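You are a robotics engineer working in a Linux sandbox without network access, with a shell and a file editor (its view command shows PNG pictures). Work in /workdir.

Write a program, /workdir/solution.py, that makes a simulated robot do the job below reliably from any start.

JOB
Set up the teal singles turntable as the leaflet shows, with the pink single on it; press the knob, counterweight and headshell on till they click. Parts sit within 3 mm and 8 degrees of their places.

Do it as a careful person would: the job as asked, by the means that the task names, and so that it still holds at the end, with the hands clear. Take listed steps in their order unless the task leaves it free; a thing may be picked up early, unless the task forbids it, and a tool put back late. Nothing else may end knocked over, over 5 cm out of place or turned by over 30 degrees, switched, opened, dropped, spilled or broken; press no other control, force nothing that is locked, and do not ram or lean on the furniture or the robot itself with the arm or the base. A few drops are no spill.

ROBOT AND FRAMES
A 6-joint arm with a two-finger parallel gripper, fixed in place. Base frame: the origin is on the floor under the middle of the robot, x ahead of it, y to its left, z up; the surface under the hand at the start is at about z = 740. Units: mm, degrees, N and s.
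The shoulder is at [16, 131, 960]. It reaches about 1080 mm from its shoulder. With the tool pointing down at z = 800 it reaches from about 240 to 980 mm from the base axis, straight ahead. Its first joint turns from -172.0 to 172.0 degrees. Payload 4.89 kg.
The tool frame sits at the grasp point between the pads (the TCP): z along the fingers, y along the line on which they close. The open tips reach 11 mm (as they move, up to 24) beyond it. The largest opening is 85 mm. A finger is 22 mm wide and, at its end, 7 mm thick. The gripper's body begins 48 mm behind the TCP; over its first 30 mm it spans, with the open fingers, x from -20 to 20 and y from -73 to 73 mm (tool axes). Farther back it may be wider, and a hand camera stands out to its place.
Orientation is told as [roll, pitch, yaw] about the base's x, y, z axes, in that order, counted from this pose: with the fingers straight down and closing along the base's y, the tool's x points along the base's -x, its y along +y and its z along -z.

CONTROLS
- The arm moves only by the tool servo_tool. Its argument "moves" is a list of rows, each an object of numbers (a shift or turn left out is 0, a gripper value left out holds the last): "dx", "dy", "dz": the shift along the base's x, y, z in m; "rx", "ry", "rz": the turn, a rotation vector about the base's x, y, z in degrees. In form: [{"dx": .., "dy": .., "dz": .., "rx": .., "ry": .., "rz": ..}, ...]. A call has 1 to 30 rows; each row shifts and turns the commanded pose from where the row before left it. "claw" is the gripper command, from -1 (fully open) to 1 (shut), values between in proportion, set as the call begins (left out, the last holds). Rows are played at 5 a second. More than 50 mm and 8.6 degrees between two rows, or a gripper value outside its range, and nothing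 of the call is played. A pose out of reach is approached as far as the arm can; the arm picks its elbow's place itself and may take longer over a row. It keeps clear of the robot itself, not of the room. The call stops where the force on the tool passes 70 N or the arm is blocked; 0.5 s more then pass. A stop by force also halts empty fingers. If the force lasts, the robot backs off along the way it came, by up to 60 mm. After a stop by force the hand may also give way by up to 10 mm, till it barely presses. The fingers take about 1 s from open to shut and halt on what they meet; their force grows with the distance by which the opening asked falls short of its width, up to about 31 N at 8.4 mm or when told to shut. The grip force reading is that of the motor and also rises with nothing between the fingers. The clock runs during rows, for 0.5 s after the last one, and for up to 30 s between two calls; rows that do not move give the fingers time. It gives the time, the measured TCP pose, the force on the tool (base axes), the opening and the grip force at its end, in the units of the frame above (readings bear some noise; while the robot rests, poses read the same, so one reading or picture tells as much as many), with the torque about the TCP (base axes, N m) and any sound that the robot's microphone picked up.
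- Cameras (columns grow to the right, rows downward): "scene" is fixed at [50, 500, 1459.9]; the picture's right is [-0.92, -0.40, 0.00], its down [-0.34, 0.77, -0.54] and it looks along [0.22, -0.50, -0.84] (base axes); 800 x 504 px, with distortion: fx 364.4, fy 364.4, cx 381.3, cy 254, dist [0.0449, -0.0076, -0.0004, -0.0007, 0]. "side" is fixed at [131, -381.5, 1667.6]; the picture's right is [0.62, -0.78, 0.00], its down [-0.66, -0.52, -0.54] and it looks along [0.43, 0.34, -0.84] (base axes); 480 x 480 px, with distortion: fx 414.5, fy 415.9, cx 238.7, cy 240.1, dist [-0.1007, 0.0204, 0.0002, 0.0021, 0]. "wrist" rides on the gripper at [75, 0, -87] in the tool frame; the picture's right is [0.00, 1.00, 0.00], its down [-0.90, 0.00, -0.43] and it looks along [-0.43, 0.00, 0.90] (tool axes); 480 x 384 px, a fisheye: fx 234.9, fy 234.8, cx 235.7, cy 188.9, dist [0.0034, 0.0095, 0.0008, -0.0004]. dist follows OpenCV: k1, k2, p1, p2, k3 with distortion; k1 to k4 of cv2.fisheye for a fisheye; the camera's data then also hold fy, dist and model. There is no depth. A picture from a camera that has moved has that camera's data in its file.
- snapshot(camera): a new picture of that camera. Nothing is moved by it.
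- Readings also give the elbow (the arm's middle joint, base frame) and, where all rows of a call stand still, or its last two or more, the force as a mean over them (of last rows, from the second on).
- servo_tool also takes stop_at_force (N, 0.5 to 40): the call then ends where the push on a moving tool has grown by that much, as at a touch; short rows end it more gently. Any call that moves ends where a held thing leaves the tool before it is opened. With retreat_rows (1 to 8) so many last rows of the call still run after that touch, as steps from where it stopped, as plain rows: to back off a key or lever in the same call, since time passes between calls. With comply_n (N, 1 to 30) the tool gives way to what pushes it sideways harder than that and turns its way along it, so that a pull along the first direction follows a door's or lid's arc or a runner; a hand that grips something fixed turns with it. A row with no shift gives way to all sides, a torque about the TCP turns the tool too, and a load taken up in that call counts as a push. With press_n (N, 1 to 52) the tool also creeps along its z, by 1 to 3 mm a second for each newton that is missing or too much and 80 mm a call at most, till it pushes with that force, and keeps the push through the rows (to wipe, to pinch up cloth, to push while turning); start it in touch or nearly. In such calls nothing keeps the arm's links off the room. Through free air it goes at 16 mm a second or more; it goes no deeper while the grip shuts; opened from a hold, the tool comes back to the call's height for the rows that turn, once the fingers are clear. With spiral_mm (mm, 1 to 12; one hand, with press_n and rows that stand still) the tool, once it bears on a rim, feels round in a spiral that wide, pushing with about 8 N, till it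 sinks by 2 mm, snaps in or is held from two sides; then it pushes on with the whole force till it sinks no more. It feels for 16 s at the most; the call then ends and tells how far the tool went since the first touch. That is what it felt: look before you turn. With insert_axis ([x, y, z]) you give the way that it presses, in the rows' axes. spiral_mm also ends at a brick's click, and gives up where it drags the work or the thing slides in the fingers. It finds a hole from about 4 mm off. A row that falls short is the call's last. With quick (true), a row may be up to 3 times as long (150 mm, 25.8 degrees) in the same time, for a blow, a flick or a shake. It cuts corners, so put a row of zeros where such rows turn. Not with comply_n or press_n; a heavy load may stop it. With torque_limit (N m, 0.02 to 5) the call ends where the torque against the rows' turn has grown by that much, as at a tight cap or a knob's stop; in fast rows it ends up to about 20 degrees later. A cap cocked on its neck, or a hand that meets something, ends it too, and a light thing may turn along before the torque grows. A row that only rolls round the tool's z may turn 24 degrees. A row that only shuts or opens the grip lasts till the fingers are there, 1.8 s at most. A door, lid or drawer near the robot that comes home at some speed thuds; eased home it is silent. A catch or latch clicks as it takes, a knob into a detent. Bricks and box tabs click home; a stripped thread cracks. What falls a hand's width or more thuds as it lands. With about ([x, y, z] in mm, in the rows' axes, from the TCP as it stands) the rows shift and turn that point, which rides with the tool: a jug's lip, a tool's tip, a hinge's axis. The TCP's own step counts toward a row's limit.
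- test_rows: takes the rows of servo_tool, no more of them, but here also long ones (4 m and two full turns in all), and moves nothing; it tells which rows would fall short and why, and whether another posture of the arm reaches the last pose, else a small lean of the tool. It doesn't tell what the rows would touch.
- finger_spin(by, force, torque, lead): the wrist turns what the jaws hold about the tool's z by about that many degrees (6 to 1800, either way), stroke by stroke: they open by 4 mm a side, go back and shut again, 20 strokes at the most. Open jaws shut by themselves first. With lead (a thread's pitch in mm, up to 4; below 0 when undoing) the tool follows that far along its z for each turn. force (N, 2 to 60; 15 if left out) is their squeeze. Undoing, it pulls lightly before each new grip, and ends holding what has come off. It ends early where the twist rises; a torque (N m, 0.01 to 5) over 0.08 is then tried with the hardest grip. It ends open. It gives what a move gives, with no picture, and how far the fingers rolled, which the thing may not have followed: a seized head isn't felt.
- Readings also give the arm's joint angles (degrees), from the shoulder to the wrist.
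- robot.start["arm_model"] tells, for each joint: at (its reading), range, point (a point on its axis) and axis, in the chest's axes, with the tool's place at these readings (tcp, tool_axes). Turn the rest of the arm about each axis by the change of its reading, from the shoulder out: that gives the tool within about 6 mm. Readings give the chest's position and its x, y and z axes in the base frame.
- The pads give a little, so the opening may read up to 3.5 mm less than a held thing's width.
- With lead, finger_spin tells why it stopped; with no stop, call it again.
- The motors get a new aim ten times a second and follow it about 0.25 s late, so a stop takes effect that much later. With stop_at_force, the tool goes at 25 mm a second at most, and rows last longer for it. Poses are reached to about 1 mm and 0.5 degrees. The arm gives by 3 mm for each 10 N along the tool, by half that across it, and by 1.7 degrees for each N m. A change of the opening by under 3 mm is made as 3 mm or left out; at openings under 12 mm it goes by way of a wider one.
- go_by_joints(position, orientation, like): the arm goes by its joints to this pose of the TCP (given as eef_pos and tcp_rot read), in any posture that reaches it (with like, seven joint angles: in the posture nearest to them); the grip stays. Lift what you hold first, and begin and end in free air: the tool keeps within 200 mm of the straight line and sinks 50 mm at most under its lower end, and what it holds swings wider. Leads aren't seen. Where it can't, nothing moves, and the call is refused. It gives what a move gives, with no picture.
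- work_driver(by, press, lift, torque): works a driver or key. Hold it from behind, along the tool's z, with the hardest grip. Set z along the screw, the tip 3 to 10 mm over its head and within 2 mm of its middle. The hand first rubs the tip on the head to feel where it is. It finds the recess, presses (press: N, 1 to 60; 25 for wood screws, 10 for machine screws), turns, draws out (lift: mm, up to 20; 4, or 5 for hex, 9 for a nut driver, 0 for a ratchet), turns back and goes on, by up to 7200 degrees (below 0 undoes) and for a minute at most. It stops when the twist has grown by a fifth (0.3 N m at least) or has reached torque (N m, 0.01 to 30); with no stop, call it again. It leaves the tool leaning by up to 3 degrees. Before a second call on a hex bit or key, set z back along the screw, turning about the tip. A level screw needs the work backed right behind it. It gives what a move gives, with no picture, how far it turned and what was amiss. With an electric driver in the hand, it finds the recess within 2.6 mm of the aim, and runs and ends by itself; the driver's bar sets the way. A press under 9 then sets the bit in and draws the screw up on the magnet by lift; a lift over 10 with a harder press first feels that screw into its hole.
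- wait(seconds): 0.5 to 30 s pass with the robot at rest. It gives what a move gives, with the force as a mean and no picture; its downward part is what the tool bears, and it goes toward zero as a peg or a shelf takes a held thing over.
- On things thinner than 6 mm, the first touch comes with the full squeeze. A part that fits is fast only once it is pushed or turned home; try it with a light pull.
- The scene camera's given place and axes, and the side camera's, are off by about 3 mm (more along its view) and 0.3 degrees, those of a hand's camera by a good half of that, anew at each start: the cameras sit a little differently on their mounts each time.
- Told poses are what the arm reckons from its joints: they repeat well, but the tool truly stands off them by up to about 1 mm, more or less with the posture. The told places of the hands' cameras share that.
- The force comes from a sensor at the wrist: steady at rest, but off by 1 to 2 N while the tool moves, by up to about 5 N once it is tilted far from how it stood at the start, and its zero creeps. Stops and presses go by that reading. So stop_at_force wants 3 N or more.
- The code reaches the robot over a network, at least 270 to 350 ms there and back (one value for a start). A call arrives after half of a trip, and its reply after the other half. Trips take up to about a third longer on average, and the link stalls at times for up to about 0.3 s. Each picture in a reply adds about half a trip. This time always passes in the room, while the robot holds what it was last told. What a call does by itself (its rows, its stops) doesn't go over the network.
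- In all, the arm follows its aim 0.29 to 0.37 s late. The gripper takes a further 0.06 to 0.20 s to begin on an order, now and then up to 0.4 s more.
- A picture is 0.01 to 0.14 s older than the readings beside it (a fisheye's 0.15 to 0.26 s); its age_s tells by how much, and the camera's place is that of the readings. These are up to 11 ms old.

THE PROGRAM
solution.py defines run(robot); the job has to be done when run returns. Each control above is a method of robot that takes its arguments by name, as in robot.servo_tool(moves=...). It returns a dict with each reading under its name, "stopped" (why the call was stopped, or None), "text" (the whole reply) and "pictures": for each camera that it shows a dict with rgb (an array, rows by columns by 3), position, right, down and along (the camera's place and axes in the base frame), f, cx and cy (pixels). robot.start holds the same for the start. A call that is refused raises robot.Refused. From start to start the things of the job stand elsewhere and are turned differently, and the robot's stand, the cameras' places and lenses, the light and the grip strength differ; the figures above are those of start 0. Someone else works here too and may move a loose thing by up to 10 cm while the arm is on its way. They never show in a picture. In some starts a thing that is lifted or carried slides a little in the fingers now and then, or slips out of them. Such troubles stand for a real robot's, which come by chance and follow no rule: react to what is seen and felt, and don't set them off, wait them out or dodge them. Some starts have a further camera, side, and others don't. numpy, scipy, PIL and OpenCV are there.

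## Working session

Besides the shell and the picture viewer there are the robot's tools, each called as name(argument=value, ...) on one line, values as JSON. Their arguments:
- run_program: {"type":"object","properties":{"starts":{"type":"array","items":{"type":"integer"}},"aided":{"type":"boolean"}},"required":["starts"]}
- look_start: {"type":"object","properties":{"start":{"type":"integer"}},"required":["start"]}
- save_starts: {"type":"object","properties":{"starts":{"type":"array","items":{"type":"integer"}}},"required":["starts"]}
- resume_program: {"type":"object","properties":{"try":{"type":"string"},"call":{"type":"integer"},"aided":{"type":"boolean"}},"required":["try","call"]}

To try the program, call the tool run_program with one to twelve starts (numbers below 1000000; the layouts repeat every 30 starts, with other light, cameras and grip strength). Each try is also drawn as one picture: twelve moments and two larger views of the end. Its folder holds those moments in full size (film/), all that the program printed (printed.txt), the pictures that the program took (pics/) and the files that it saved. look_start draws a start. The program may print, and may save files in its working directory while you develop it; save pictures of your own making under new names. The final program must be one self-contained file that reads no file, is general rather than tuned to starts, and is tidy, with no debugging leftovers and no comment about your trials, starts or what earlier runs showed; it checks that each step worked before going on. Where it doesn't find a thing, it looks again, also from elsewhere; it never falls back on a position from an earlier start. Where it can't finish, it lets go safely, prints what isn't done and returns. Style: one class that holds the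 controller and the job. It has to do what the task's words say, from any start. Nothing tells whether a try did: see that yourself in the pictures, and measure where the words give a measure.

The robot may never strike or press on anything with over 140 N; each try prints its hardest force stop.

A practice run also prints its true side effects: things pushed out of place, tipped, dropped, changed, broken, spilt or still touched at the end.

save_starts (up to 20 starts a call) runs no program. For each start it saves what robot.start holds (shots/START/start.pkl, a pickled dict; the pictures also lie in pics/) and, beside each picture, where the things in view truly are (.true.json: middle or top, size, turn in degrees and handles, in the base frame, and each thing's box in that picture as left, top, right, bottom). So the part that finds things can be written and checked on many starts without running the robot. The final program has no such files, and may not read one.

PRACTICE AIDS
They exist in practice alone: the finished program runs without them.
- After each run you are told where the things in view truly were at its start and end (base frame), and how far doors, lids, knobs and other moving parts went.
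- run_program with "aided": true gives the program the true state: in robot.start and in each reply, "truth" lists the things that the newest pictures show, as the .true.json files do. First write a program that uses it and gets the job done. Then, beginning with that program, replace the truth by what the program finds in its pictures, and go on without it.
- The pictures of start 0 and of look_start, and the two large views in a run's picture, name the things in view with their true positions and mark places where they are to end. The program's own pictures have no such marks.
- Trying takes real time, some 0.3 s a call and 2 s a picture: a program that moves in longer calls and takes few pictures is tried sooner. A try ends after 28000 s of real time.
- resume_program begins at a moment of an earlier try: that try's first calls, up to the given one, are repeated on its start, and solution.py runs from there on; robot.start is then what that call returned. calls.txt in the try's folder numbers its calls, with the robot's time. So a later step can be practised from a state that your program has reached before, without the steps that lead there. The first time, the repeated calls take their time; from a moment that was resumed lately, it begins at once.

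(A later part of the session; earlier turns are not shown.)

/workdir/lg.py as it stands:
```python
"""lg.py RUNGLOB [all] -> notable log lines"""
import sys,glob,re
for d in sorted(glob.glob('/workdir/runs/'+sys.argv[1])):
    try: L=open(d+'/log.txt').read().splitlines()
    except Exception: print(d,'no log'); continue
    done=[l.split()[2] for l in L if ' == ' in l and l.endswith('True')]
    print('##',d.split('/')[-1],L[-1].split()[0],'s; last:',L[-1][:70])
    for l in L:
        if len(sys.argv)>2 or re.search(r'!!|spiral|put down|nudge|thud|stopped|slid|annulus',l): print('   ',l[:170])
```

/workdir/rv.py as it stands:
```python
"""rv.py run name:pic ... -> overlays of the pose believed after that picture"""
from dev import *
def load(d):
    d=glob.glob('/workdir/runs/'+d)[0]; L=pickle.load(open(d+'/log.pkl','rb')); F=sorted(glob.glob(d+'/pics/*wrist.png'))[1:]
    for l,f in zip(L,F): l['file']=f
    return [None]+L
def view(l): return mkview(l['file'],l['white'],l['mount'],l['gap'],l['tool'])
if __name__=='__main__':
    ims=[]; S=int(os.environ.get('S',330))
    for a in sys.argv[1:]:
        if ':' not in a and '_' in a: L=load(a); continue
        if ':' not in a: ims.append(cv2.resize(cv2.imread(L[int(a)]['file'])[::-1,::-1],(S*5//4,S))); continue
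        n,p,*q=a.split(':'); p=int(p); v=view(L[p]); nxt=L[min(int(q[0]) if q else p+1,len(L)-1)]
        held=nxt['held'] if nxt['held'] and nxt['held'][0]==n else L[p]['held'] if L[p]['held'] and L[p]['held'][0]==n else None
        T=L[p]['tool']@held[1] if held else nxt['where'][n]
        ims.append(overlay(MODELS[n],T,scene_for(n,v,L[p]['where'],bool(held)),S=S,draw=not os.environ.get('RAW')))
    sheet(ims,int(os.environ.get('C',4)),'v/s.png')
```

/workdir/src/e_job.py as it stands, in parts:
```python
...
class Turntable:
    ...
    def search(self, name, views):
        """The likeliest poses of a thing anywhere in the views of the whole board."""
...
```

```bash
cd /workdir && python lg.py '017_*' | cut -c1-200; grep -h -E " (hold|loose) " runs/017_*/log.txt | awk 'NR%2==1{a=$0;next}{print a; print $0}' | python -c "
import sys,re
L=sys.stdin.read().splitlines()
for a,b in zip(L[::2],L[1::2]):
    ea,eb=(float(re.search(r' e([\d.]+)',x).group(1)) for x in (a,b))
    err=[float(v) for v in re.search(r'err \[(.*?)\]',a).group(1).split()]
    if eb-ea>0.035 or max(map(abs,err))>1.6: print(a[:140]); print(b[:140])
"
```

```text
## 017_start62 764 s; last: 764 == single [ 0.2 -0.7 -0.4] True
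    103 !! the wheel is not between the fingers
## 017_start68 726 s; last: 726 == single [-0.2 -0.2 -0.5] True
    688 nudge 0.5211665500120226 [-0.64  0.77  0.  ]
## 017_start70 783 s; last: 783 == single [-0.1 -0.3 -0.5] True
    236     heard: thud 9.6
    236     stopped in row 7: the held thing left the tool; the commanded pose is now the measured one 9.6
    236 !! the arm stopped in row 7: the held thing left the tool; the commanded pose is now the measured one
    238 !! the platter slipped out of the fingers
    661     stopped in row 3: it sank and bears again, or is held from two sides; the commanded pose is now the measured one 25.5
    661   spiral ['stopped in row 3: it sank and bears again, or is held from two sides; the commanded pose is now the measured one']
    752 nudge 1.1965041383227835 [ 0.71 -0.71  0.  ]
## 017_start76 726 s; last: 726 == single [ 0.4  0.1 -0.6] True
    285 !! the knob has moved
## 017_start78 926 s; last: 926 == single [ 0.6 -0.8 -0.4] True
    101     stopped in row 4: the held thing left the tool; the commanded pose is now the measured one 0.0
    101 !! the wheel slipped out of the fingers
    244     stopped in row 4: the held thing left the tool; the commanded pose is now the measured one 0.0
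    244 !! the hub slipped out of the fingers
    873     stopped in row 4: the arm was blocked (arm near the robot's body); the commanded pose is now the measured one 84.4
    873 !! the arm stopped in row 4: the arm was blocked (arm near the robot's body); the commanded pose is now the measured one
## 017_start84 782 s; last: 782 == single [-0.4  0.5 -0.8] True
    99 !! the wheel has moved
    266     stopped in row 3: it sank and bears again, or is held from two sides; the commanded pose is now the measured one 6.8
    266   spiral ['stopped in row 3: it sank and bears again, or is held from two sides; the commanded pose is now the measured one']
## 017_start87 799 s; last: 799 == single [-0.   0.5 -0.4] True
    518     stopped in row 3: it sank and bears again, or is held from two sides; the commanded pose is now the measured one 16.1
    518   spiral ['stopped in row 3: it sank and bears again, or is held from two sides; the commanded pose is now the measured one']
    550   spiral []
    584   spiral []
    590 put down headshell [488. 253. 751.]
## 017_start89 1380 s; last: 1380 !! the weight was not found
    332     stopped in row 3: it sank and bears again, or is held from two sides; the commanded pose is now the measured one 22.0
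    332   spiral ['stopped in row 3: it sank and bears again, or is held from two sides; the commanded pose is now the measured one']
    462     stopped in row 11: the held thing left the tool; the commanded pose is now the measured one 0.0
    462 !! the tonearm slipped out of the fingers
    570 put down tonearm [401. 229. 750.]
    783     heard: thud 0.0
    783     stopped in row 6: the held thing left the tool; the commanded pose is now the measured one 0.0
    783 !! the weight slipped out of the fingers
    846 !! no grip suits the weight
    977 !! the weight was not found
    1105 !! no grip suits the weight
    1261 !! the weight was not found
    1380 !! the weight was not found
101   hold wheel p15 by [ 0.2 -0.   0.2] [-0.   0.4  0. ] s0.52 t0.23 e0.37 sh1.00 err [ 0.4 -0.2 -1.3] tt1
101   loose wheel p15 by [-0.7 -0.   1.8] [-0.   0.5  0. ] s0.62 t0.22 e0.42 sh1.00 err [-0.5 -0.2  0.2] tt1
300   hold knob p39 by [-0.1 -0.1  0. ] [ 0.   0.2 -0. ] s0.26 t0.38 e0.22 sh1.00 err [-0.2  0.6  1. ] tt1
300   loose knob p39 by [-1.6 -0.2  2.3] [ 0.   2.5 -0. ] s0.37 t0.42 e0.26 sh1.00 err [-1.7  0.5  3.3] tt1
449   hold tonearm p55 by [-0.1 -0.1  0.3] [0.1 0.2 0. ] s0.40 t0.19 e0.30 sh0.68 err [ 0.8  0.6 -1.4] tt2
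449   loose tonearm p55 by [-1.8 -0.   1.9] [ 0.  -0.2 -0.2] s0.55 t0.20 e0.36 sh0.69 err [-0.9  0.7  0.2] tt2
173   hold hub p23 by [ 0.6 -0.2  0.3] [-0.1 -0.7 -0. ] s0.41 t0.24 e0.30 sh0.63 err [ 0.8  0.1 -2. ] tt0
173   loose hub p23 by [-0.3 -0.3  1.9] [-0.   0.1  0. ] s0.53 t0.24 e0.36 sh0.66 err [-0.   0.  -0.4] tt0
377   hold knob p52 by [ 0.6 -0.1  0.1] [0.  0.2 0. ] s0.41 t0.48 e0.27 sh1.00 err [-0.3  0.4  1.3] tt1
377   loose knob p52 by [-0.8 -0.1  2.3] [-0.   2.6 -0. ] s0.58 t0.52 e0.33 sh1.00 err [-1.6  0.4  3.5] tt1
514   hold tonearm p68 by [ 0.7 -0.   0.1] [-0.1 -0.1  0.2] s0.05 t0.16 e0.16 sh0.69 err [-0.3  0.3 -2.5] tt4
514   loose tonearm p68 by [-0.   0.   3.2] [ 0.   6.8 -0.1] s0.49 t0.19 e0.33 sh0.72 err [-1.1  0.4  0.7] tt4
363   hold knob p52 by [-0.1  0.1  0. ] [-0.   0.2  0. ] s0.52 t0.58 e0.28 sh1.00 err [ 1.1 -0.1  0.4] tt1
363   loose knob p52 by [-0.7  0.1  0.9] [-0.  3.  0.] s0.61 t0.58 e0.32 sh1.00 err [ 0.5 -0.1  1.3] tt1
568   hold adapter p81 by [0.2 0.1 0.5] [ 0.   1.8 -0. ] s0.81 t0.30 e0.42 sh1.00 err [0.4 0.1 0.1] tt1
568   loose adapter p81 by [-1.1  0.1  2.4] [ 0.   0.9 -0. ] s0.95 t0.33 e0.46 sh1.00 err [-0.9  0.1  2. ] tt1
320   hold platter p44 by [-0.4 -0.4  0.2] [ 0.  -0.4  0.1] s0.73 t0.66 e0.46 sh0.86 err [ 1.8 -0.1 -0.3] tt1
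320   loose platter p44 by [-0.5 -0.5  0.4] [-0.  -0.5  0.1] s0.74 t0.66 e0.46 sh0.86 err [ 1.7 -0.2 -0.1] tt1
680   hold weight p84 by [ 1.   0.3 -0. ] [0.  0.3 0. ] s0.65 t-0.19 e0.50 sh1.00 err [-1.1  1.   1.5] tt90
680   loose weight p84 by [ 1.7  0.3 -1.1] [0.  0.4 0. ] s0.76 t-0.20 e0.54 sh1.00 err [-0.4  1.   0.4] tt90
302   hold knob p39 by [-0.4  0.   0.1] [-0.   0.1  0. ] s0.51 t0.55 e0.29 sh1.00 err [-0.1  0.5  0.6] tt1
302   loose knob p39 by [-2.   0.1  2.2] [-0.   1.8  0. ] s0.68 t0.58 e0.36 sh1.00 err [-1.7  0.6  2.8] tt1
497   hold headshell p63 by [ 0.3 -0.1  0.1] [-0.   0.3 -0.1] s0.26 t0.36 e0.24 sh1.00 err [ 0.8  0.3 -1.9] tt91
497   loose headshell p63 by [-1.7 -0.1  2.9] [-0.  -0.6 -0.1] s0.32 t0.42 e0.26 sh1.00 err [-1.3  0.2  0.9] tt91
557   hold headshell p65 by [0.  0.1 0.1] [ 0.   0.1 -0.1] s0.34 t0.41 e0.27 sh1.00 err [-0.2 -0.  -1.8] tt90
557   loose headshell p65 by [-1.8  0.1  2.7] [ 0.  -1.5 -0. ] s0.37 t0.43 e0.28 sh1.00 err [-2.1 -0.   0.8] tt90
172   hold hub p23 by [ 0.  -0.1  0.3] [-0.1 -0.6 -0. ] s0.34 t0.30 e0.26 sh0.63 err [ 1.  -0.9 -1.1] tt1
172   loose hub p23 by [-1.  -0.2  1.6] [-0.1 -0.7 -0. ] s0.46 t0.33 e0.30 sh0.63 err [-0.1 -0.9  0.2] tt1
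320   hold knob p39 by [-1.2 -0.  -0.2] [-0.  -0.3  0. ] s0.61 t0.57 e0.34 sh1.00 err [-0.1 -0.6  1.3] tt2
320   loose knob p39 by [-2.4 -0.1  0.9] [ 0.  -2.5 -0. ] s0.72 t0.61 e0.38 sh1.00 err [-1.3 -0.6  2.5] tt2
644   hold tonearm p72 by [ 0.4 -0.1 -0. ] [ 0.2 -0.1 -0.5] s0.01 t0.12 e0.17 sh1.00 err [-0.6  0.3  1.8] tt2
644   loose tonearm p72 by [ 2.6 -0.2 -0.8] [-0.  -0.3  0. ] s0.57 t0.26 e0.30 sh1.00 err [1.6 0.3 1. ] tt2
```

```bash
cd /workdir && awk '$1>=440 && $1<=1000' runs/017_start89/log.txt | cut -c1-175
```

```text
446   refit tonearm p54 by [-0.  -0.1 -0. ] [-0.  -0.  -0.2] t0.72 e0.37 sh1.00
457   gap 22.0 for 21.0 force [-0.1, 0.3, 0.4]
462     stopped in row 11: the held thing left the tool; the commanded pose is now the measured one 0.0
462 !! the tonearm slipped out of the fingers
484   tonearm p59 at [ 663.8 -258.7  760.4] tilt 89 s2.7 t0.49 e0.38 0.9/0.45 1.0/0.34 1.0/0.39 0.7/0.42 0.0/0.00 err [-1.2 -0.7  1.4] tt90
519   confirm base p63 by [-0.1  0.3 -0. ] [ 0. -0.  0.] e0.52 n2270
536   tonearm p66 at [ 665.  -258.7  759. ] tilt 91 s2.3 t0.73 e0.34 1.0/0.37 1.0/0.34 1.0/0.39 err [-0.  -0.7  0. ] tt90
536 == tonearm [ 89.2 -28.7 -40.5] False
536 plan tonearm 0.9 w21.0 tilt 3
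557   refit tonearm p67 by [ 0.1  0.4 -0. ] [ 0.  -0.  -0.1] t0.72 e0.29 sh0.82
568   gap 22.0 for 21.0 force [-0.2, 0.0, 1.0]
570 put down tonearm [401. 229. 750.]
599   tonearm p70 at [440.2 202.2 748.8] tilt 91 s2.0 t0.44 e0.35 1.0/0.34 1.0/0.43 1.0/0.36 err [ 0.2 -0.8 -0.2] tt90
599 == tonearm [-371.8 -335.3  -49.8] False
599 plan tonearm 7.2 w21.0 tilt 41
621   refit tonearm p71 by [-0.3 -0.  -0. ] [-0.  -0.  -0.2] t0.21 e0.34 sh1.00
632   gap 22.0 for 21.0 force [-0.3, -0.5, 0.1]
644   hold tonearm p72 by [ 0.4 -0.1 -0. ] [ 0.2 -0.1 -0.5] s0.01 t0.12 e0.17 sh1.00 err [-0.6  0.3  1.8] tt2
644   loose tonearm p72 by [ 2.6 -0.2 -0.8] [-0.  -0.3  0. ] s0.57 t0.26 e0.30 sh1.00 err [1.6 0.3 1. ] tt2
644   confirm base p72 by [-0.1 -0.8  0. ] [-0.  0.  0.] e0.44 n122
648   hold tonearm p73 by [-0.3 -0.   0. ] [-0.1  0.  -0.1] s0.55 t0.26 e0.30 sh1.00 err [ 1.1 -0.   0. ] tt2
648   loose tonearm p73 by [-0.4 -0.   0.1] [-0.1 -0.1 -0.1] s0.55 t0.25 e0.30 sh1.00 err [ 1.  -0.   0.1] tt2
648   confirm base p73 by [0.1 0.  0. ] [-0.  0. -0.] e0.46 n123
661   short 0.5 off [0.3 0.2 0.5] [-0.6, 1.5, 0.8]
661   short 0.5 off [0.3 0.2 0.5] [-0.6, 1.5, 0.8]
681   confirm base p76 by [-0.1  1.1  0. ] [-0.  -0.   0.1] e0.54 n1234
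681   tonearm p76 at [ 692.5 -146.1  821.7] tilt 1 s1.8 t-0.03 e0.42 1.0/0.40 1.0/0.43 1.0/0.51 err [-0.5 -1.1 -0.3] tt0
681 == tonearm [ 1.4  0.2 -0.4] True
696   headshell p79 at [ 572.1 -353.8  758.6] tilt 2 s1.9 t0.69 e0.39 1.0/0.41 1.0/0.41 1.0/0.43 err [ 0.1 -0.8  0.6] tt90
696 == headshell [193.  -43.  -74.1] False
696 plan headshell 0.5 w15.8 tilt 2
704   refit headshell p80 by [-0.1 -0.5 -0. ] [-0.  -0.   0.2] t0.67 e0.35 sh1.00
715   gap 15.9 for 15.8 force [0.4, 0.2, 1.0]
720   hold headshell p81 by [-1.  -0.2 -0.1] [-0.   0.2  0. ] s-0.04 t-0.03 e0.19 sh1.00 err [ 0.5  0.2 -0.6] tt91
720   loose headshell p81 by [ 0.5 -0.3 -2.8] [-0.   0.5  0. ] s-0.05 t-0.06 e0.20 sh1.00 err [ 2.   0.2 -3.3] tt91
720   confirm base p81 by [-0.1 -0.2 -0. ] [-0. -0. -0.] e0.47 n186
720   refit tonearm p81 by [ 0.1 -0.   0. ] [-0.  0. -0.] t-0.15 e0.20 sh0.15
730     heard: snap 15.9
730   short 0.9 off [-0.9  0.3 -0.1] [-0.9, 0.4, 0.6]
747   confirm base p84 by [0.1 0.2 0.1] [-0.   0.   0.1] e0.45 n2085
747   refit tonearm p84 by [-0.1  0.4 -0.1] [ 0.1 -0.1  0.3] t-0.03 e0.38 sh0.97
747   refit headshell p84 by [-0.5  0.2  0.4] [-0.2  0.1 -0.1] t0.32 e0.36 sh0.94
762   weight p87 at [ 575.  -254.3  762.8] tilt 90 s1.4 t0.50 e0.31 1.0/0.30 1.0/0.41 1.0/0.28 err [-0.  -0.3 -0.2] tt90
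762 == weight [ 107.2   71.5 -188.9] False
762 plan weight 0.5 w25.6 tilt 1
768   refit weight p88 by [0.2 0.  0. ] [-0.  0. -0.] t0.42 e0.27 sh1.00
779   gap 26.0 for 25.6 force [0.2, 0.8, 2.2]
783     heard: thud 0.0
783     stopped in row 6: the held thing left the tool; the commanded pose is now the measured one 0.0
783 !! the weight slipped out of the fingers
806   weight p93 at [925.1  84.5 752.6] tilt 36 s0.5 t-0.03 e0.29 1.0/0.32 0.0/0.00 1.0/0.32 1.0/0.28 0.0/0.00 err [-211.9  336.5    1.6] tt90
829   confirm base p97 by [-0.1  0.5 -0.1] [-0.1 -0.  -0. ] e0.48 n2982
840   weight p100 at [925.4  84.8 752.1] tilt 48 s0.5 t-0.20 e0.32 1.0/0.20 1.0/0.42 1.0/0.40 err [-211.6  336.8    1.1] tt90
846   weight p102 at [926.3  84.  751.1] tilt 48 s0.6 t-0.25 e0.37 1.0/0.43 1.0/0.39 err [-210.7  336.     0.1] tt90
846 == weight [-231.9   78.2  162.2] False
846 !! no grip suits the weight
869   weight p107 at [926.4  97.2 751.4] tilt 36 s0.6 t-0.14 e0.31 0.0/0.00 1.0/0.26 1.0/0.39 0.0/0.00 1.0/0.33 err [-210.6  349.2    0.4] tt90
890   confirm base p111 by [-0.   0.5 -0.2] [-0.1 -0.  -0.1] e0.48 n2993
897   weight p112 at [1038.1   41.8  754.5] tilt 119 s0.5 t-0.02 e0.38 1.0/0.46 err [-98.9 293.8   3.5] tt90
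915   weight p117 at [932.1  89.1 760.5] tilt 144 s0.5 t0.16 e0.26 0.0/0.00 1.0/0.27 1.0/0.28 0.0/0.00 1.0/0.28 err [-204.9  341.1    9.5] tt90
922   weight p118 at [1022.7   38.4  758.4] tilt 116 s0.5 t0.10 e0.36 1.0/0.43 err [-114.3  290.4    7.4] tt90
939   weight p123 at [ 912.1 -543.9  750.4] tilt 20 s0.3 t-0.25 e0.30 0.0/0.00 1.0/0.40 0.0/0.00 0.0/0.00 0.1/0.01 err [-224.9 -291.9   -0.6] tt90
949   weight p125 at [ 779.4 -684.9  738.7] tilt 35 s0.3 t-0.20 e0.33 1.0/0.44 0.6/0.25 err [-357.6 -432.9  -12.3] tt90
960   weight p128 at [ 781.4 -684.3  740.5] tilt 139 s-0.6 t-0.23 e0.17 1.0/0.50 1.0/0.02 1.0/0.03 err [-355.6 -432.3  -10.5] tt90
969   weight p131 at [ 653.4 -595.   842.5] tilt 144 s0.1 t0.10 e0.07 0.0/0.00 0.0/0.00 0.0/0.33 err [-483.6 -343.    91.5] tt90
977   weight p133 at [ 827.8 -684.1  829.1] tilt 126 s-0.3 t-0.13 e0.12 0.6/0.00 1.0/0.22 err [-309.2 -432.1   78.1] tt90
977 !! the weight was not found
998   weight p138 at [927.3 -38.3 751.6] tilt 36 s0.7 t-0.01 e0.33 0.3/0.45 0.0/0.00 1.0/0.37 0.0/0.00 0.0/0.00 err [-209.7  213.7    0.6] tt90
```

View /workdir/runs/017_start89/film.png

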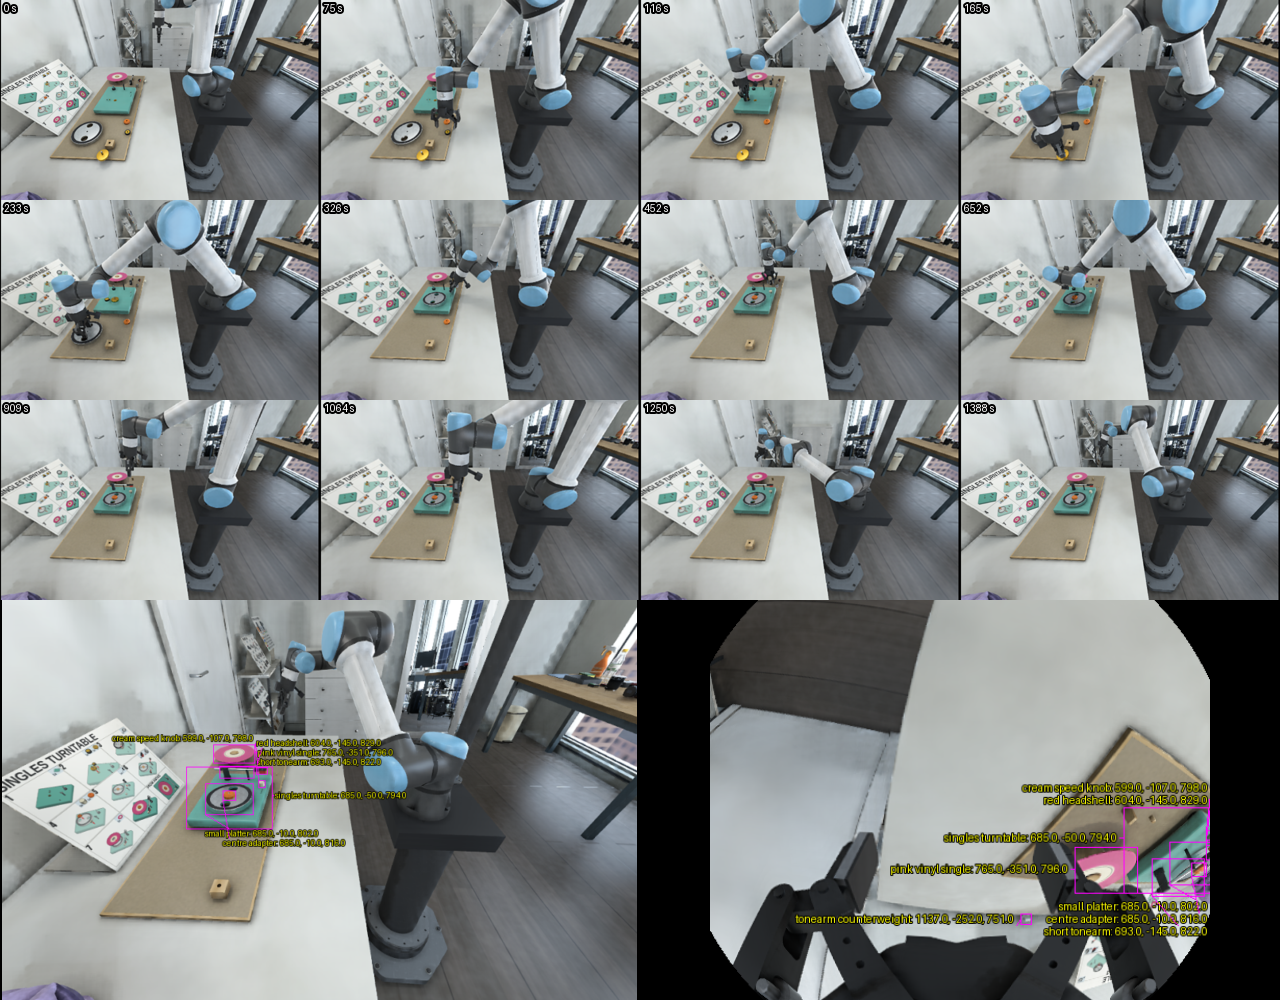

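```bash
cd /workdir && f(){ echo "## $1"; awk -v a=$2 -v b=$3 '$1>=a && $1<=b' runs/017_start$1/log.txt | uniq | grep -v "stopped in row 3" | cut -c1-150; }; f 87 440 690; f 84 235 290; f 89 315 340; f 70 635 790; f 68 640 730
```

```text
## 87
444   short -0.5 off [-0.   0.2 -0.5] [-0.3, -1.0, 0.1]
460   confirm base p58 by [ 0.3  0.3 -0. ] [0. 0. 0.] e0.64 n1524
460   tonearm p58 at [616.2  84.8 822. ] tilt 1 s2.8 t0.27 e0.46 1.0/0.48 1.0/0.47 1.0/0.52 err [ 0.2  0.8 -0. ] tt0
460 == tonearm [ 0.6 -0.3 -0. ] True
471   headshell p61 at [ 579.9 -253.9  758.6] tilt 1 s2.5 t0.70 e0.50 1.0/0.56 1.0/0.52 1.0/0.51 err [-0.1  0.1  0.6] tt90
471 == headshell [-128.   373.8  -71. ] False
471 plan headshell 0.4 w15.8 tilt 1
481   refit headshell p62 by [ 0.2  0.3 -0. ] [ 0.  -0.   0.1] t0.76 e0.44 sh1.00
488   gap 16.1 for 15.8 force [0.0, 0.4, 0.4]
497   hold headshell p63 by [ 0.3 -0.1  0.1] [-0.   0.3 -0.1] s0.26 t0.36 e0.24 sh1.00 err [ 0.8  0.3 -1.9] tt91
497   loose headshell p63 by [-1.7 -0.1  2.9] [-0.  -0.6 -0.1] s0.32 t0.42 e0.26 sh1.00 err [-1.3  0.2  0.9] tt91
497   confirm base p63 by [-0.1 -0.3 -0.1] [ 0.  0. -0.] e0.62 n400
497   refit tonearm p63 by [-0.6  0.1  0. ] [ 0.  -0.  -0.3] t0.45 e0.25 sh0.34
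503   short 7.1 off [ 3.5  6.2 -0.4] [0.6, 2.2, 0.0]
518   short -4.1 off [-4.6 -2.1 -1.3] [0.5, 1.8, -0.3]
523   hold headshell p64 by [-0.2  0.1  0. ] [-0.   0.3 -0.1] s0.34 t0.45 e0.26 sh1.00 err [-0.5 -0.1 -1.5] tt91
523   loose headshell p64 by [-2.1  0.   2.6] [ 0.  -0.9 -0. ] s0.38 t0.48 e0.27 sh1.00 err [-2.3 -0.2  1.1] tt91
523   confirm base p64 by [-1.1 -0.8 -0.1] [-0.   0.   0.2] e0.58 n401
523   refit tonearm p64 by [ 0.6 -0.5  0. ] [0.  0.  0.3] t0.49 e0.21 sh0.32
532   short 6.1 off [3.2 5.2 0.5] [0.5, 1.4, -0.4]
550   spiral []
550   short 3.4 off [1.1 3.2 1. ] [3.3, 6.4, 0.2]
551   short 3.4 off [1.1 3.2 1. ] [3.1, 6.2, 0.1]
557   hold headshell p65 by [0.  0.1 0.1] [ 0.   0.1 -0.1] s0.34 t0.41 e0.27 sh1.00 err [-0.2 -0.  -1.8] tt90
557   loose headshell p65 by [-1.8  0.1  2.7] [ 0.  -1.5 -0. ] s0.37 t0.43 e0.28 sh1.00 err [-2.1 -0.   0.8] tt90
557   confirm base p65 by [-1.5 -0.8  0. ] [-0.  -0.   0.2] e0.55 n392
557   refit tonearm p65 by [-0.5 -0.4  0. ] [ 0. -0. -0.] t0.37 e0.19 sh0.32
566   short 6.1 off [2.6 5.5 0.3] [0.5, 1.7, -0.6]
584   spiral []
584   short 4.1 off [1.8 3.7 0.5] [2.9, 5.8, 0.2]
585   short 4.0 off [1.6 3.7 0.3] [3.1, 6.4, 0.2]
590 put down headshell [488. 253. 751.]
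616   headshell p68 at [501.3 260.8 748.8] tilt 1 s2.4 t0.68 e0.48 1.0/0.46 1.0/0.61 1.0/0.48 err [0.3 0.8 0.8] tt90
616 == headshell [190.4 -18.6 -82.3] False
616 plan headshell 0.3 w15.8 tilt 1
625   refit headshell p69 by [-0.1 -0.2  0. ] [ 0.  -0.   0.2] t0.61 e0.44 sh1.00
636   gap 16.1 for 15.8 force [-0.1, 0.6, 0.0]
640   hold headshell p70 by [-0.1  0.1  0. ] [ 0.   0.2 -0. ] s0.35 t0.44 e0.27 sh1.00 err [-0.7  0.2  0.5] tt92
640   loose headshell p70 by [ 0.1  0.1 -0.3] [ 0.   0.7 -0. ] s0.35 t0.44 e0.27 sh1.00 err [-0.5  0.2  0.2] tt92
640   confirm base p70 by [-0.6 -0.7 -0.1] [0.  0.  0.2] e0.55 n400
640   refit tonearm p70 by [-0.  -0.5  0. ] [ 0.  -0.   0.1] t0.48 e0.22 sh0.32
650     heard: snap 16.1
650   short -0.7 off [-0.6 -0.4  0.3] [1.1, 1.9, -0.7]
669   confirm base p73 by [ 0.2 -0.4 -0. ] [0.  0.1 0.6] e0.55 n2325
669   refit tonearm p73 by [ 0.1 -0.  -0. ] [ 0.1 -0.  -0. ] t0.22 e0.46 sh0.97
669   refit headshell p73 by [0.5 0.6 0.1] [0.2 0.1 0.1] t0.21 e0.48 sh0.94
684   weight p76 at [ 581.7 -155.2  763.2] tilt 90 s2.0 t0.45 e0.42 1.0/0.50 1.0/0.38 1.0/0.46 err [0.7 0.8 0.2] tt90
684 == weight [-83.   69.5 149.8] False
684 plan weight 0.7 w25.6 tilt 0
## 84
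240   gap 6.8 for 6.8 force [0.3, -0.2, 0.5]
246   hold hub p36 by [-0.5 -0.3 -0.3] [-0.1  0.4  0. ] s0.62 t0.32 e0.38 sh0.61 err [ 0.6  0.2 -0.3] tt0
246   loose hub p36 by [-0.1 -0.3 -1.1] [-0.1  0.2  0. ] s0.67 t0.31 e0.39 sh0.61 err [ 1.   0.2 -1.1] tt0
246   confirm base p36 by [-0.3 -0.2 -0. ] [-0. -0.  0.] e0.73 n141
255   short 21.4 off [ 0.  -0.3 21.4] [0.9, 0.4, -1.4]
266   short 0.4 off [0.1 1.5 0.4] [0.1, -0.6, 0.8]
284   confirm base p39 by [-0.3  0.5  0. ] [ 0.  0. -0.] e0.61 n683
284   hub p39 at [753.7 -50.2 796.6] tilt 0 s3.0 t0.38 e0.57 1.0/0.60 1.0/0.65 1.0/0.59 err [-1.3  0.8  0.6] tt0
284 == hub [0.  0.5 0.6] True
## 89
320   hold knob p39 by [-1.2 -0.  -0.2] [-0.  -0.3  0. ] s0.61 t0.57 e0.34 sh1.00 err [-0.1 -0.6  1.3] tt2
320   loose knob p39 by [-2.4 -0.1  0.9] [ 0.  -2.5 -0. ] s0.72 t0.61 e0.38 sh1.00 err [-1.3 -0.6  2.5] tt2
320   confirm base p39 by [-0.4 -0.1 -0.1] [-0. -0.  0.] e0.45 n388
326   short 7.8 off [0.3 0.  7.8] [0.0, 1.8, 1.6]
332   short 0.8 off [1.4 0.4 0.8] [-0.4, 0.6, 2.2]
334   short 0.6 off [1.5 0.3 0.6] [-1.0, 2.0, 7.7]
336   short 0.4 off [1.5 0.2 0.4] [-2.2, 2.2, 11.9]
337   short 0.2 off [1.8 0.3 0.2] [-2.7, 2.8, 16.4]
339     heard: snap 22.0
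## 70
643   gap 25.5 for 25.6 force [1.0, 0.5, -0.9]
648   hold weight p85 by [-0.9 -0.3 -0.2] [-0.   0.1 -0. ] s0.37 t-0.16 e0.38 sh1.00 err [ 0.5 -0.  -0.7] tt90
648   loose weight p85 by [-0.7 -0.3 -0.7] [ 0. -0. -0.] s0.38 t-0.16 e0.38 sh1.00 err [ 0.8 -0.  -1.2] tt90
648   confirm base p85 by [0.2 0.2 0. ] [ 0.   0.  -0.1] e0.48 n264
648   refit tonearm p85 by [0.1 0.2 0. ] [-0.   0.  -0.1] t-0.12 e0.33 sh0.61
657   short 19.1 off [-18.9  -3.2  -0.4] [-1.5, -0.2, -1.0]
661     heard: snap 25.5
677   confirm base p88 by [-0.  -0.2 -0.1] [ 0. -0. -0.] e0.52 n2469
677   refit tonearm p88 by [ 0.4 -0.1 -0.2] [ 0.  -0.2  0.1] t0.07 e0.40 sh0.85
677   refit weight p88 by [-0.3  0.   0.2] [-0.  0.  0.] t-0.04 e0.43 sh1.00
690   single p91 at [ 822.6 -299.7  795.7] tilt 0 s4.1 t0.85 e0.75 1.0/0.79 1.0/0.80 1.0/0.80 err [ 0.6  0.3 -0.3] tt0
690 == single [-251.5    7.1  -15.9] False
690 plan single {'cost': np.float64(1.5532044987491553), 'yaw': -10, 'pitch': 14, 'wrist': -1, 'roll': 90} {'cost': np.float64(0.21666623887858782), '
702   refit single p92 by [ 1.6 -0.4  0.1] [-0. -0. -0.] t0.65 e0.55 sh0.84
717   gap 3.2 for 2 force [3.9, -1.8, -7.6]
731   gap 1.7 force [4.1, -1.5, -8.4] off [ 0.5 -0.   0.2]
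752   confirm base p97 by [ 0.1 -0.   0.1] [ 0.1 -0.   0.2] e0.47 n1699
752   single p97 at [779.6 -52.9 817. ] tilt 5 s3.9 t0.80 e0.73 1.0/0.79 1.0/0.77 1.0/0.77 err [ 0.6  0.1 -0. ] tt5
752 == single [-1.  -0.7  5.7] False
752 nudge 1.1965041383227835 [ 0.71 -0.71  0.  ]
783   confirm base p100 by [-0.1  0.3 -0. ] [ 0.1 -0.  -0. ] e0.52 n1694
783   single p100 at [778.8 -51.8 810.8] tilt 0 s3.8 t0.78 e0.74 1.0/0.80 1.0/0.78 1.0/0.79 err [-0.2  0.2 -0.2] tt0
783 == single [-0.1 -0.3 -0.5] True
## 68
652   gap 2.4 for 2 force [-1.0, -1.5, -0.1]
669   gap 2.0 force [-0.7, -1.7, 0.4] off [-0.6 -0.   0.9]
688   confirm base p83 by [-0.1 -0.1  0. ] [ 0.  -0.   0.1] e0.47 n1565
688   single p83 at [712.9  93.2 817.1] tilt 5 s3.6 t0.71 e0.69 1.0/0.73 1.0/0.74 1.0/0.75 err [0.9 0.2 0.1] tt5
688 == single [0.4 0.3 5.5] False
688 nudge 0.5211665500120226 [-0.64  0.77  0.  ]
726   confirm base p86 by [ 0.   0.2 -0. ] [ 0.1 -0.   0. ] e0.50 n1562
726   single p86 at [713.5  92.6 810.9] tilt 0 s3.6 t0.76 e0.70 1.0/0.73 1.0/0.76 1.0/0.76 err [ 0.5 -0.4 -0.1] tt0
726 == single [-0.2 -0.2 -0.5] True
```

```bash
cd /workdir && f(){ echo "## $1"; awk -v a=$2 -v b=$3 '$1>=a && $1<=b' runs/017_start$1/log.txt | uniq | grep -v "stopped in row 3" | cut -c1-250; }; f 78 780 930; awk '$2>=850 && $2<=900' runs/017_start78/calls.txt | tr '\n' ';'; f 62 70 165; f 70 215 310; f 78 85 175
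```

```text
## 78
783     heard: snap 26.0
783   short -0.9 off [-0.2  0.9 -0.1] [2.5, -3.7, -0.3]
802   confirm base p108 by [ 0.  -0.2 -0.2] [ 0.   0.  -0.3] e0.38 n2578
802   refit tonearm p108 by [ 0.2  0.4 -0.1] [ 0.6 -0.2 -0.5] t0.17 e0.34 sh0.82
802   refit weight p108 by [-0.2 -0.2  0.2] [-0.1  0.  -0.1] t0.00 e0.42 sh0.98
814   single p111 at [ 871.8 -399.9  795.9] tilt 0 s4.0 t0.87 e0.73 1.0/0.78 1.0/0.78 1.0/0.79 err [-0.2  0.1 -0.1] tt0
814 == single [-38.2 324.4 -15.2] False
814 plan single {'cost': np.float64(1.545654433656573), 'yaw': -40, 'pitch': 14, 'wrist': -1, 'roll': 90} {'cost': np.float64(2.753183622657462), 'yaw': -60, 'pitch': 18, 'wrist': -1, 'roll': 90}
828   refit single p112 by [ 1.4 -1.3  0.1] [-0. -0.  0.] t0.55 e0.52 sh0.85
842   gap 3.2 for 2 force [2.3, 1.4, 4.9]
863   gap 2.8 force [2.1, 0.6, 4.6] off [-0.3  0.9 -0.3]
873     stopped in row 4: the arm was blocked (arm near the robot's body); the commanded pose is now the measured one 84.4
873 !! the arm stopped in row 4: the arm was blocked (arm near the robot's body); the commanded pose is now the measured one
914   confirm base p123 by [ 0.1 -0.   0.1] [-0.   0.1 -0.2] e0.42 n2371
926   confirm base p126 by [-0.1  0.  -0.2] [-0.  0. -0.] e0.45 n1905
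926   single p126 at [869.3 -72.3 810.6] tilt 0 s3.7 t0.80 e0.71 1.0/0.73 1.0/0.76 1.0/0.77 err [-0.7 -0.3 -0.4] tt0
926 == single [ 0.6 -0.8 -0.4] True
380 851.2 s servo_tool;381 852.6 s servo_tool;382 854.0 s servo_tool;383 861.0 s servo_tool;384 863.2 s servo_tool;385 864.8 s servo_tool;386 866.7 s servo_tool;387 868.9 s servo_tool;388 871.1 s servo_tool;389 872.7 s servo_tool;390 875.0 s wait;391 876.4 s servo_tool;392 877.6 s servo_tool;393 879.1 s servo_tool;394 885.1 s go_by_joints;395 886.7 s servo_tool;396 887.0 s snapshot;397 889.5 s servo_tool;398 889.9 s snapshot;399 892.4 s servo_tool;400 892.8 s snapshot;401 895.5 s servo_tool;402 895.8 s snapshot;403 898.3 s servo_tool;404 898.6 s snapshot;## 62
77   wheel p13 at [718.6 321.9 755. ] tilt 0 s3.2 t0.60 e0.61 1.0/0.62 1.0/0.67 1.0/0.65 err [-0.4 -0.1 -0. ] tt0
77 == wheel [-231.8 -176.   -40.3] False
77 plan wheel 2.0 w30 tilt 0
85   refit wheel p14 by [-0.4  0.  -0. ] [-0.  0. -0.] t0.42 e0.59 sh1.00
96   gap 0.0 for 30 force [0.2, 0.2, -0.2]
103 !! the wheel is not between the fingers
124   wheel p19 at [803.3 328.7 754.5] tilt 0 s2.7 t-0.08 e0.60 1.0/0.64 1.0/0.65 1.0/0.63 1.0/0.62 0.0/0.00 err [-0.7 -0.3 -0.5] tt0
144   confirm base p23 by [0.  0.  0.1] [-0. -0. -0.] e0.63 n1178
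160   wheel p26 at [803.6 329.2 754.8] tilt 0 s3.3 t0.57 e0.62 1.0/0.67 1.0/0.65 1.0/0.66 err [-0.4  0.2 -0.2] tt0
160 == wheel [-239.3  -90.9  -40.6] False
160 plan wheel 2.1 w30 tilt 0
## 70
221   refit platter p30 by [-0.1  0.2  0. ] [ 0.  -0.  -0.1] t0.73 e0.57 sh0.93
232   gap 55.1 for 55 force [-0.5, 0.2, 3.5]
236     heard: thud 9.6
236     stopped in row 7: the held thing left the tool; the commanded pose is now the measured one 9.6
236 !! the arm stopped in row 7: the held thing left the tool; the commanded pose is now the measured one
238 !! the platter slipped out of the fingers
259   platter p35 at [826.8 223.8 758.3] tilt 0 s1.7 t0.58 e0.37 0.6/0.39 1.0/0.38 0.5/0.37 0.8/0.42 0.0/0.35 err [-0.2 -0.2  0.3] tt0
278   confirm base p39 by [0.  0.2 0. ] [-0. -0.  0.] e0.54 n1749
293   platter p42 at [827.5 224.1 757.9] tilt 0 s3.1 t0.78 e0.57 1.0/0.62 1.0/0.58 1.0/0.62 err [ 0.5  0.1 -0.1] tt0
293 == platter [ 260.2 -104.2  -43.9] False
293 plan platter 0.1 w55 tilt 0
300   refit platter p43 by [-0.3 -0.2 -0. ] [ 0. -0. -0.] t0.73 e0.58 sh0.93
309   gap 55.1 for 55 force [1.0, -1.2, -0.6]
## 78
89   refit wheel p14 by [-0.1 -0.  -0. ] [-0. -0. -0.] t0.26 e0.51 sh1.00
98   gap 30.0 for 30 force [-0.3, 0.8, 1.0]
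101     stopped in row 4: the held thing left the tool; the commanded pose is now the measured one 0.0
101 !! the wheel slipped out of the fingers
122   wheel p19 at [628.  176.4 749.8] tilt 160 s1.2 t0.01 e0.43 1.0/0.47 1.0/0.42 1.0/0.49 0.0/0.00 0.0/0.00 err [ 0.   0.4 -0.2] tt23
142   confirm base p23 by [-0.  0.  0.] [-0. -0. -0.] e0.57 n1104
157   wheel p26 at [628.2 176.6 750.2] tilt 157 s2.6 t0.36 e0.57 1.0/0.60 1.0/0.63 1.0/0.59 err [0.2 0.6 0.2] tt23
157 == wheel [ 269.2 -276.9  -35.2] False
157 plan wheel 2.4 w30 tilt 23
164   refit wheel p27 by [ 0.  -0.1 -0. ] [ 0. -0.  0.] t0.23 e0.50 sh1.00
172   gap 29.6 for 30 force [-0.2, 0.5, 1.2]
```

```bash
cd /workdir && export OMP_NUM_THREADS=1 && S=300 C=4 python rv.py 017_start89 knob:39:39 headshell:81:81 017_start87 headshell:63:63 headshell:70:70 && cp v/s.png v/a.png && RAW=1 S=300 C=4 python rv.py 017_start89 knob:39:39 headshell:81:81 017_start87 headshell:63:63 headshell:70:70 && python -c "
import cv2,numpy as np
cv2.imwrite('v/s.png',np.vstack([cv2.imread('v/a.png'),cv2.imread('v/s.png')]))"
```

```text
(no output)
```

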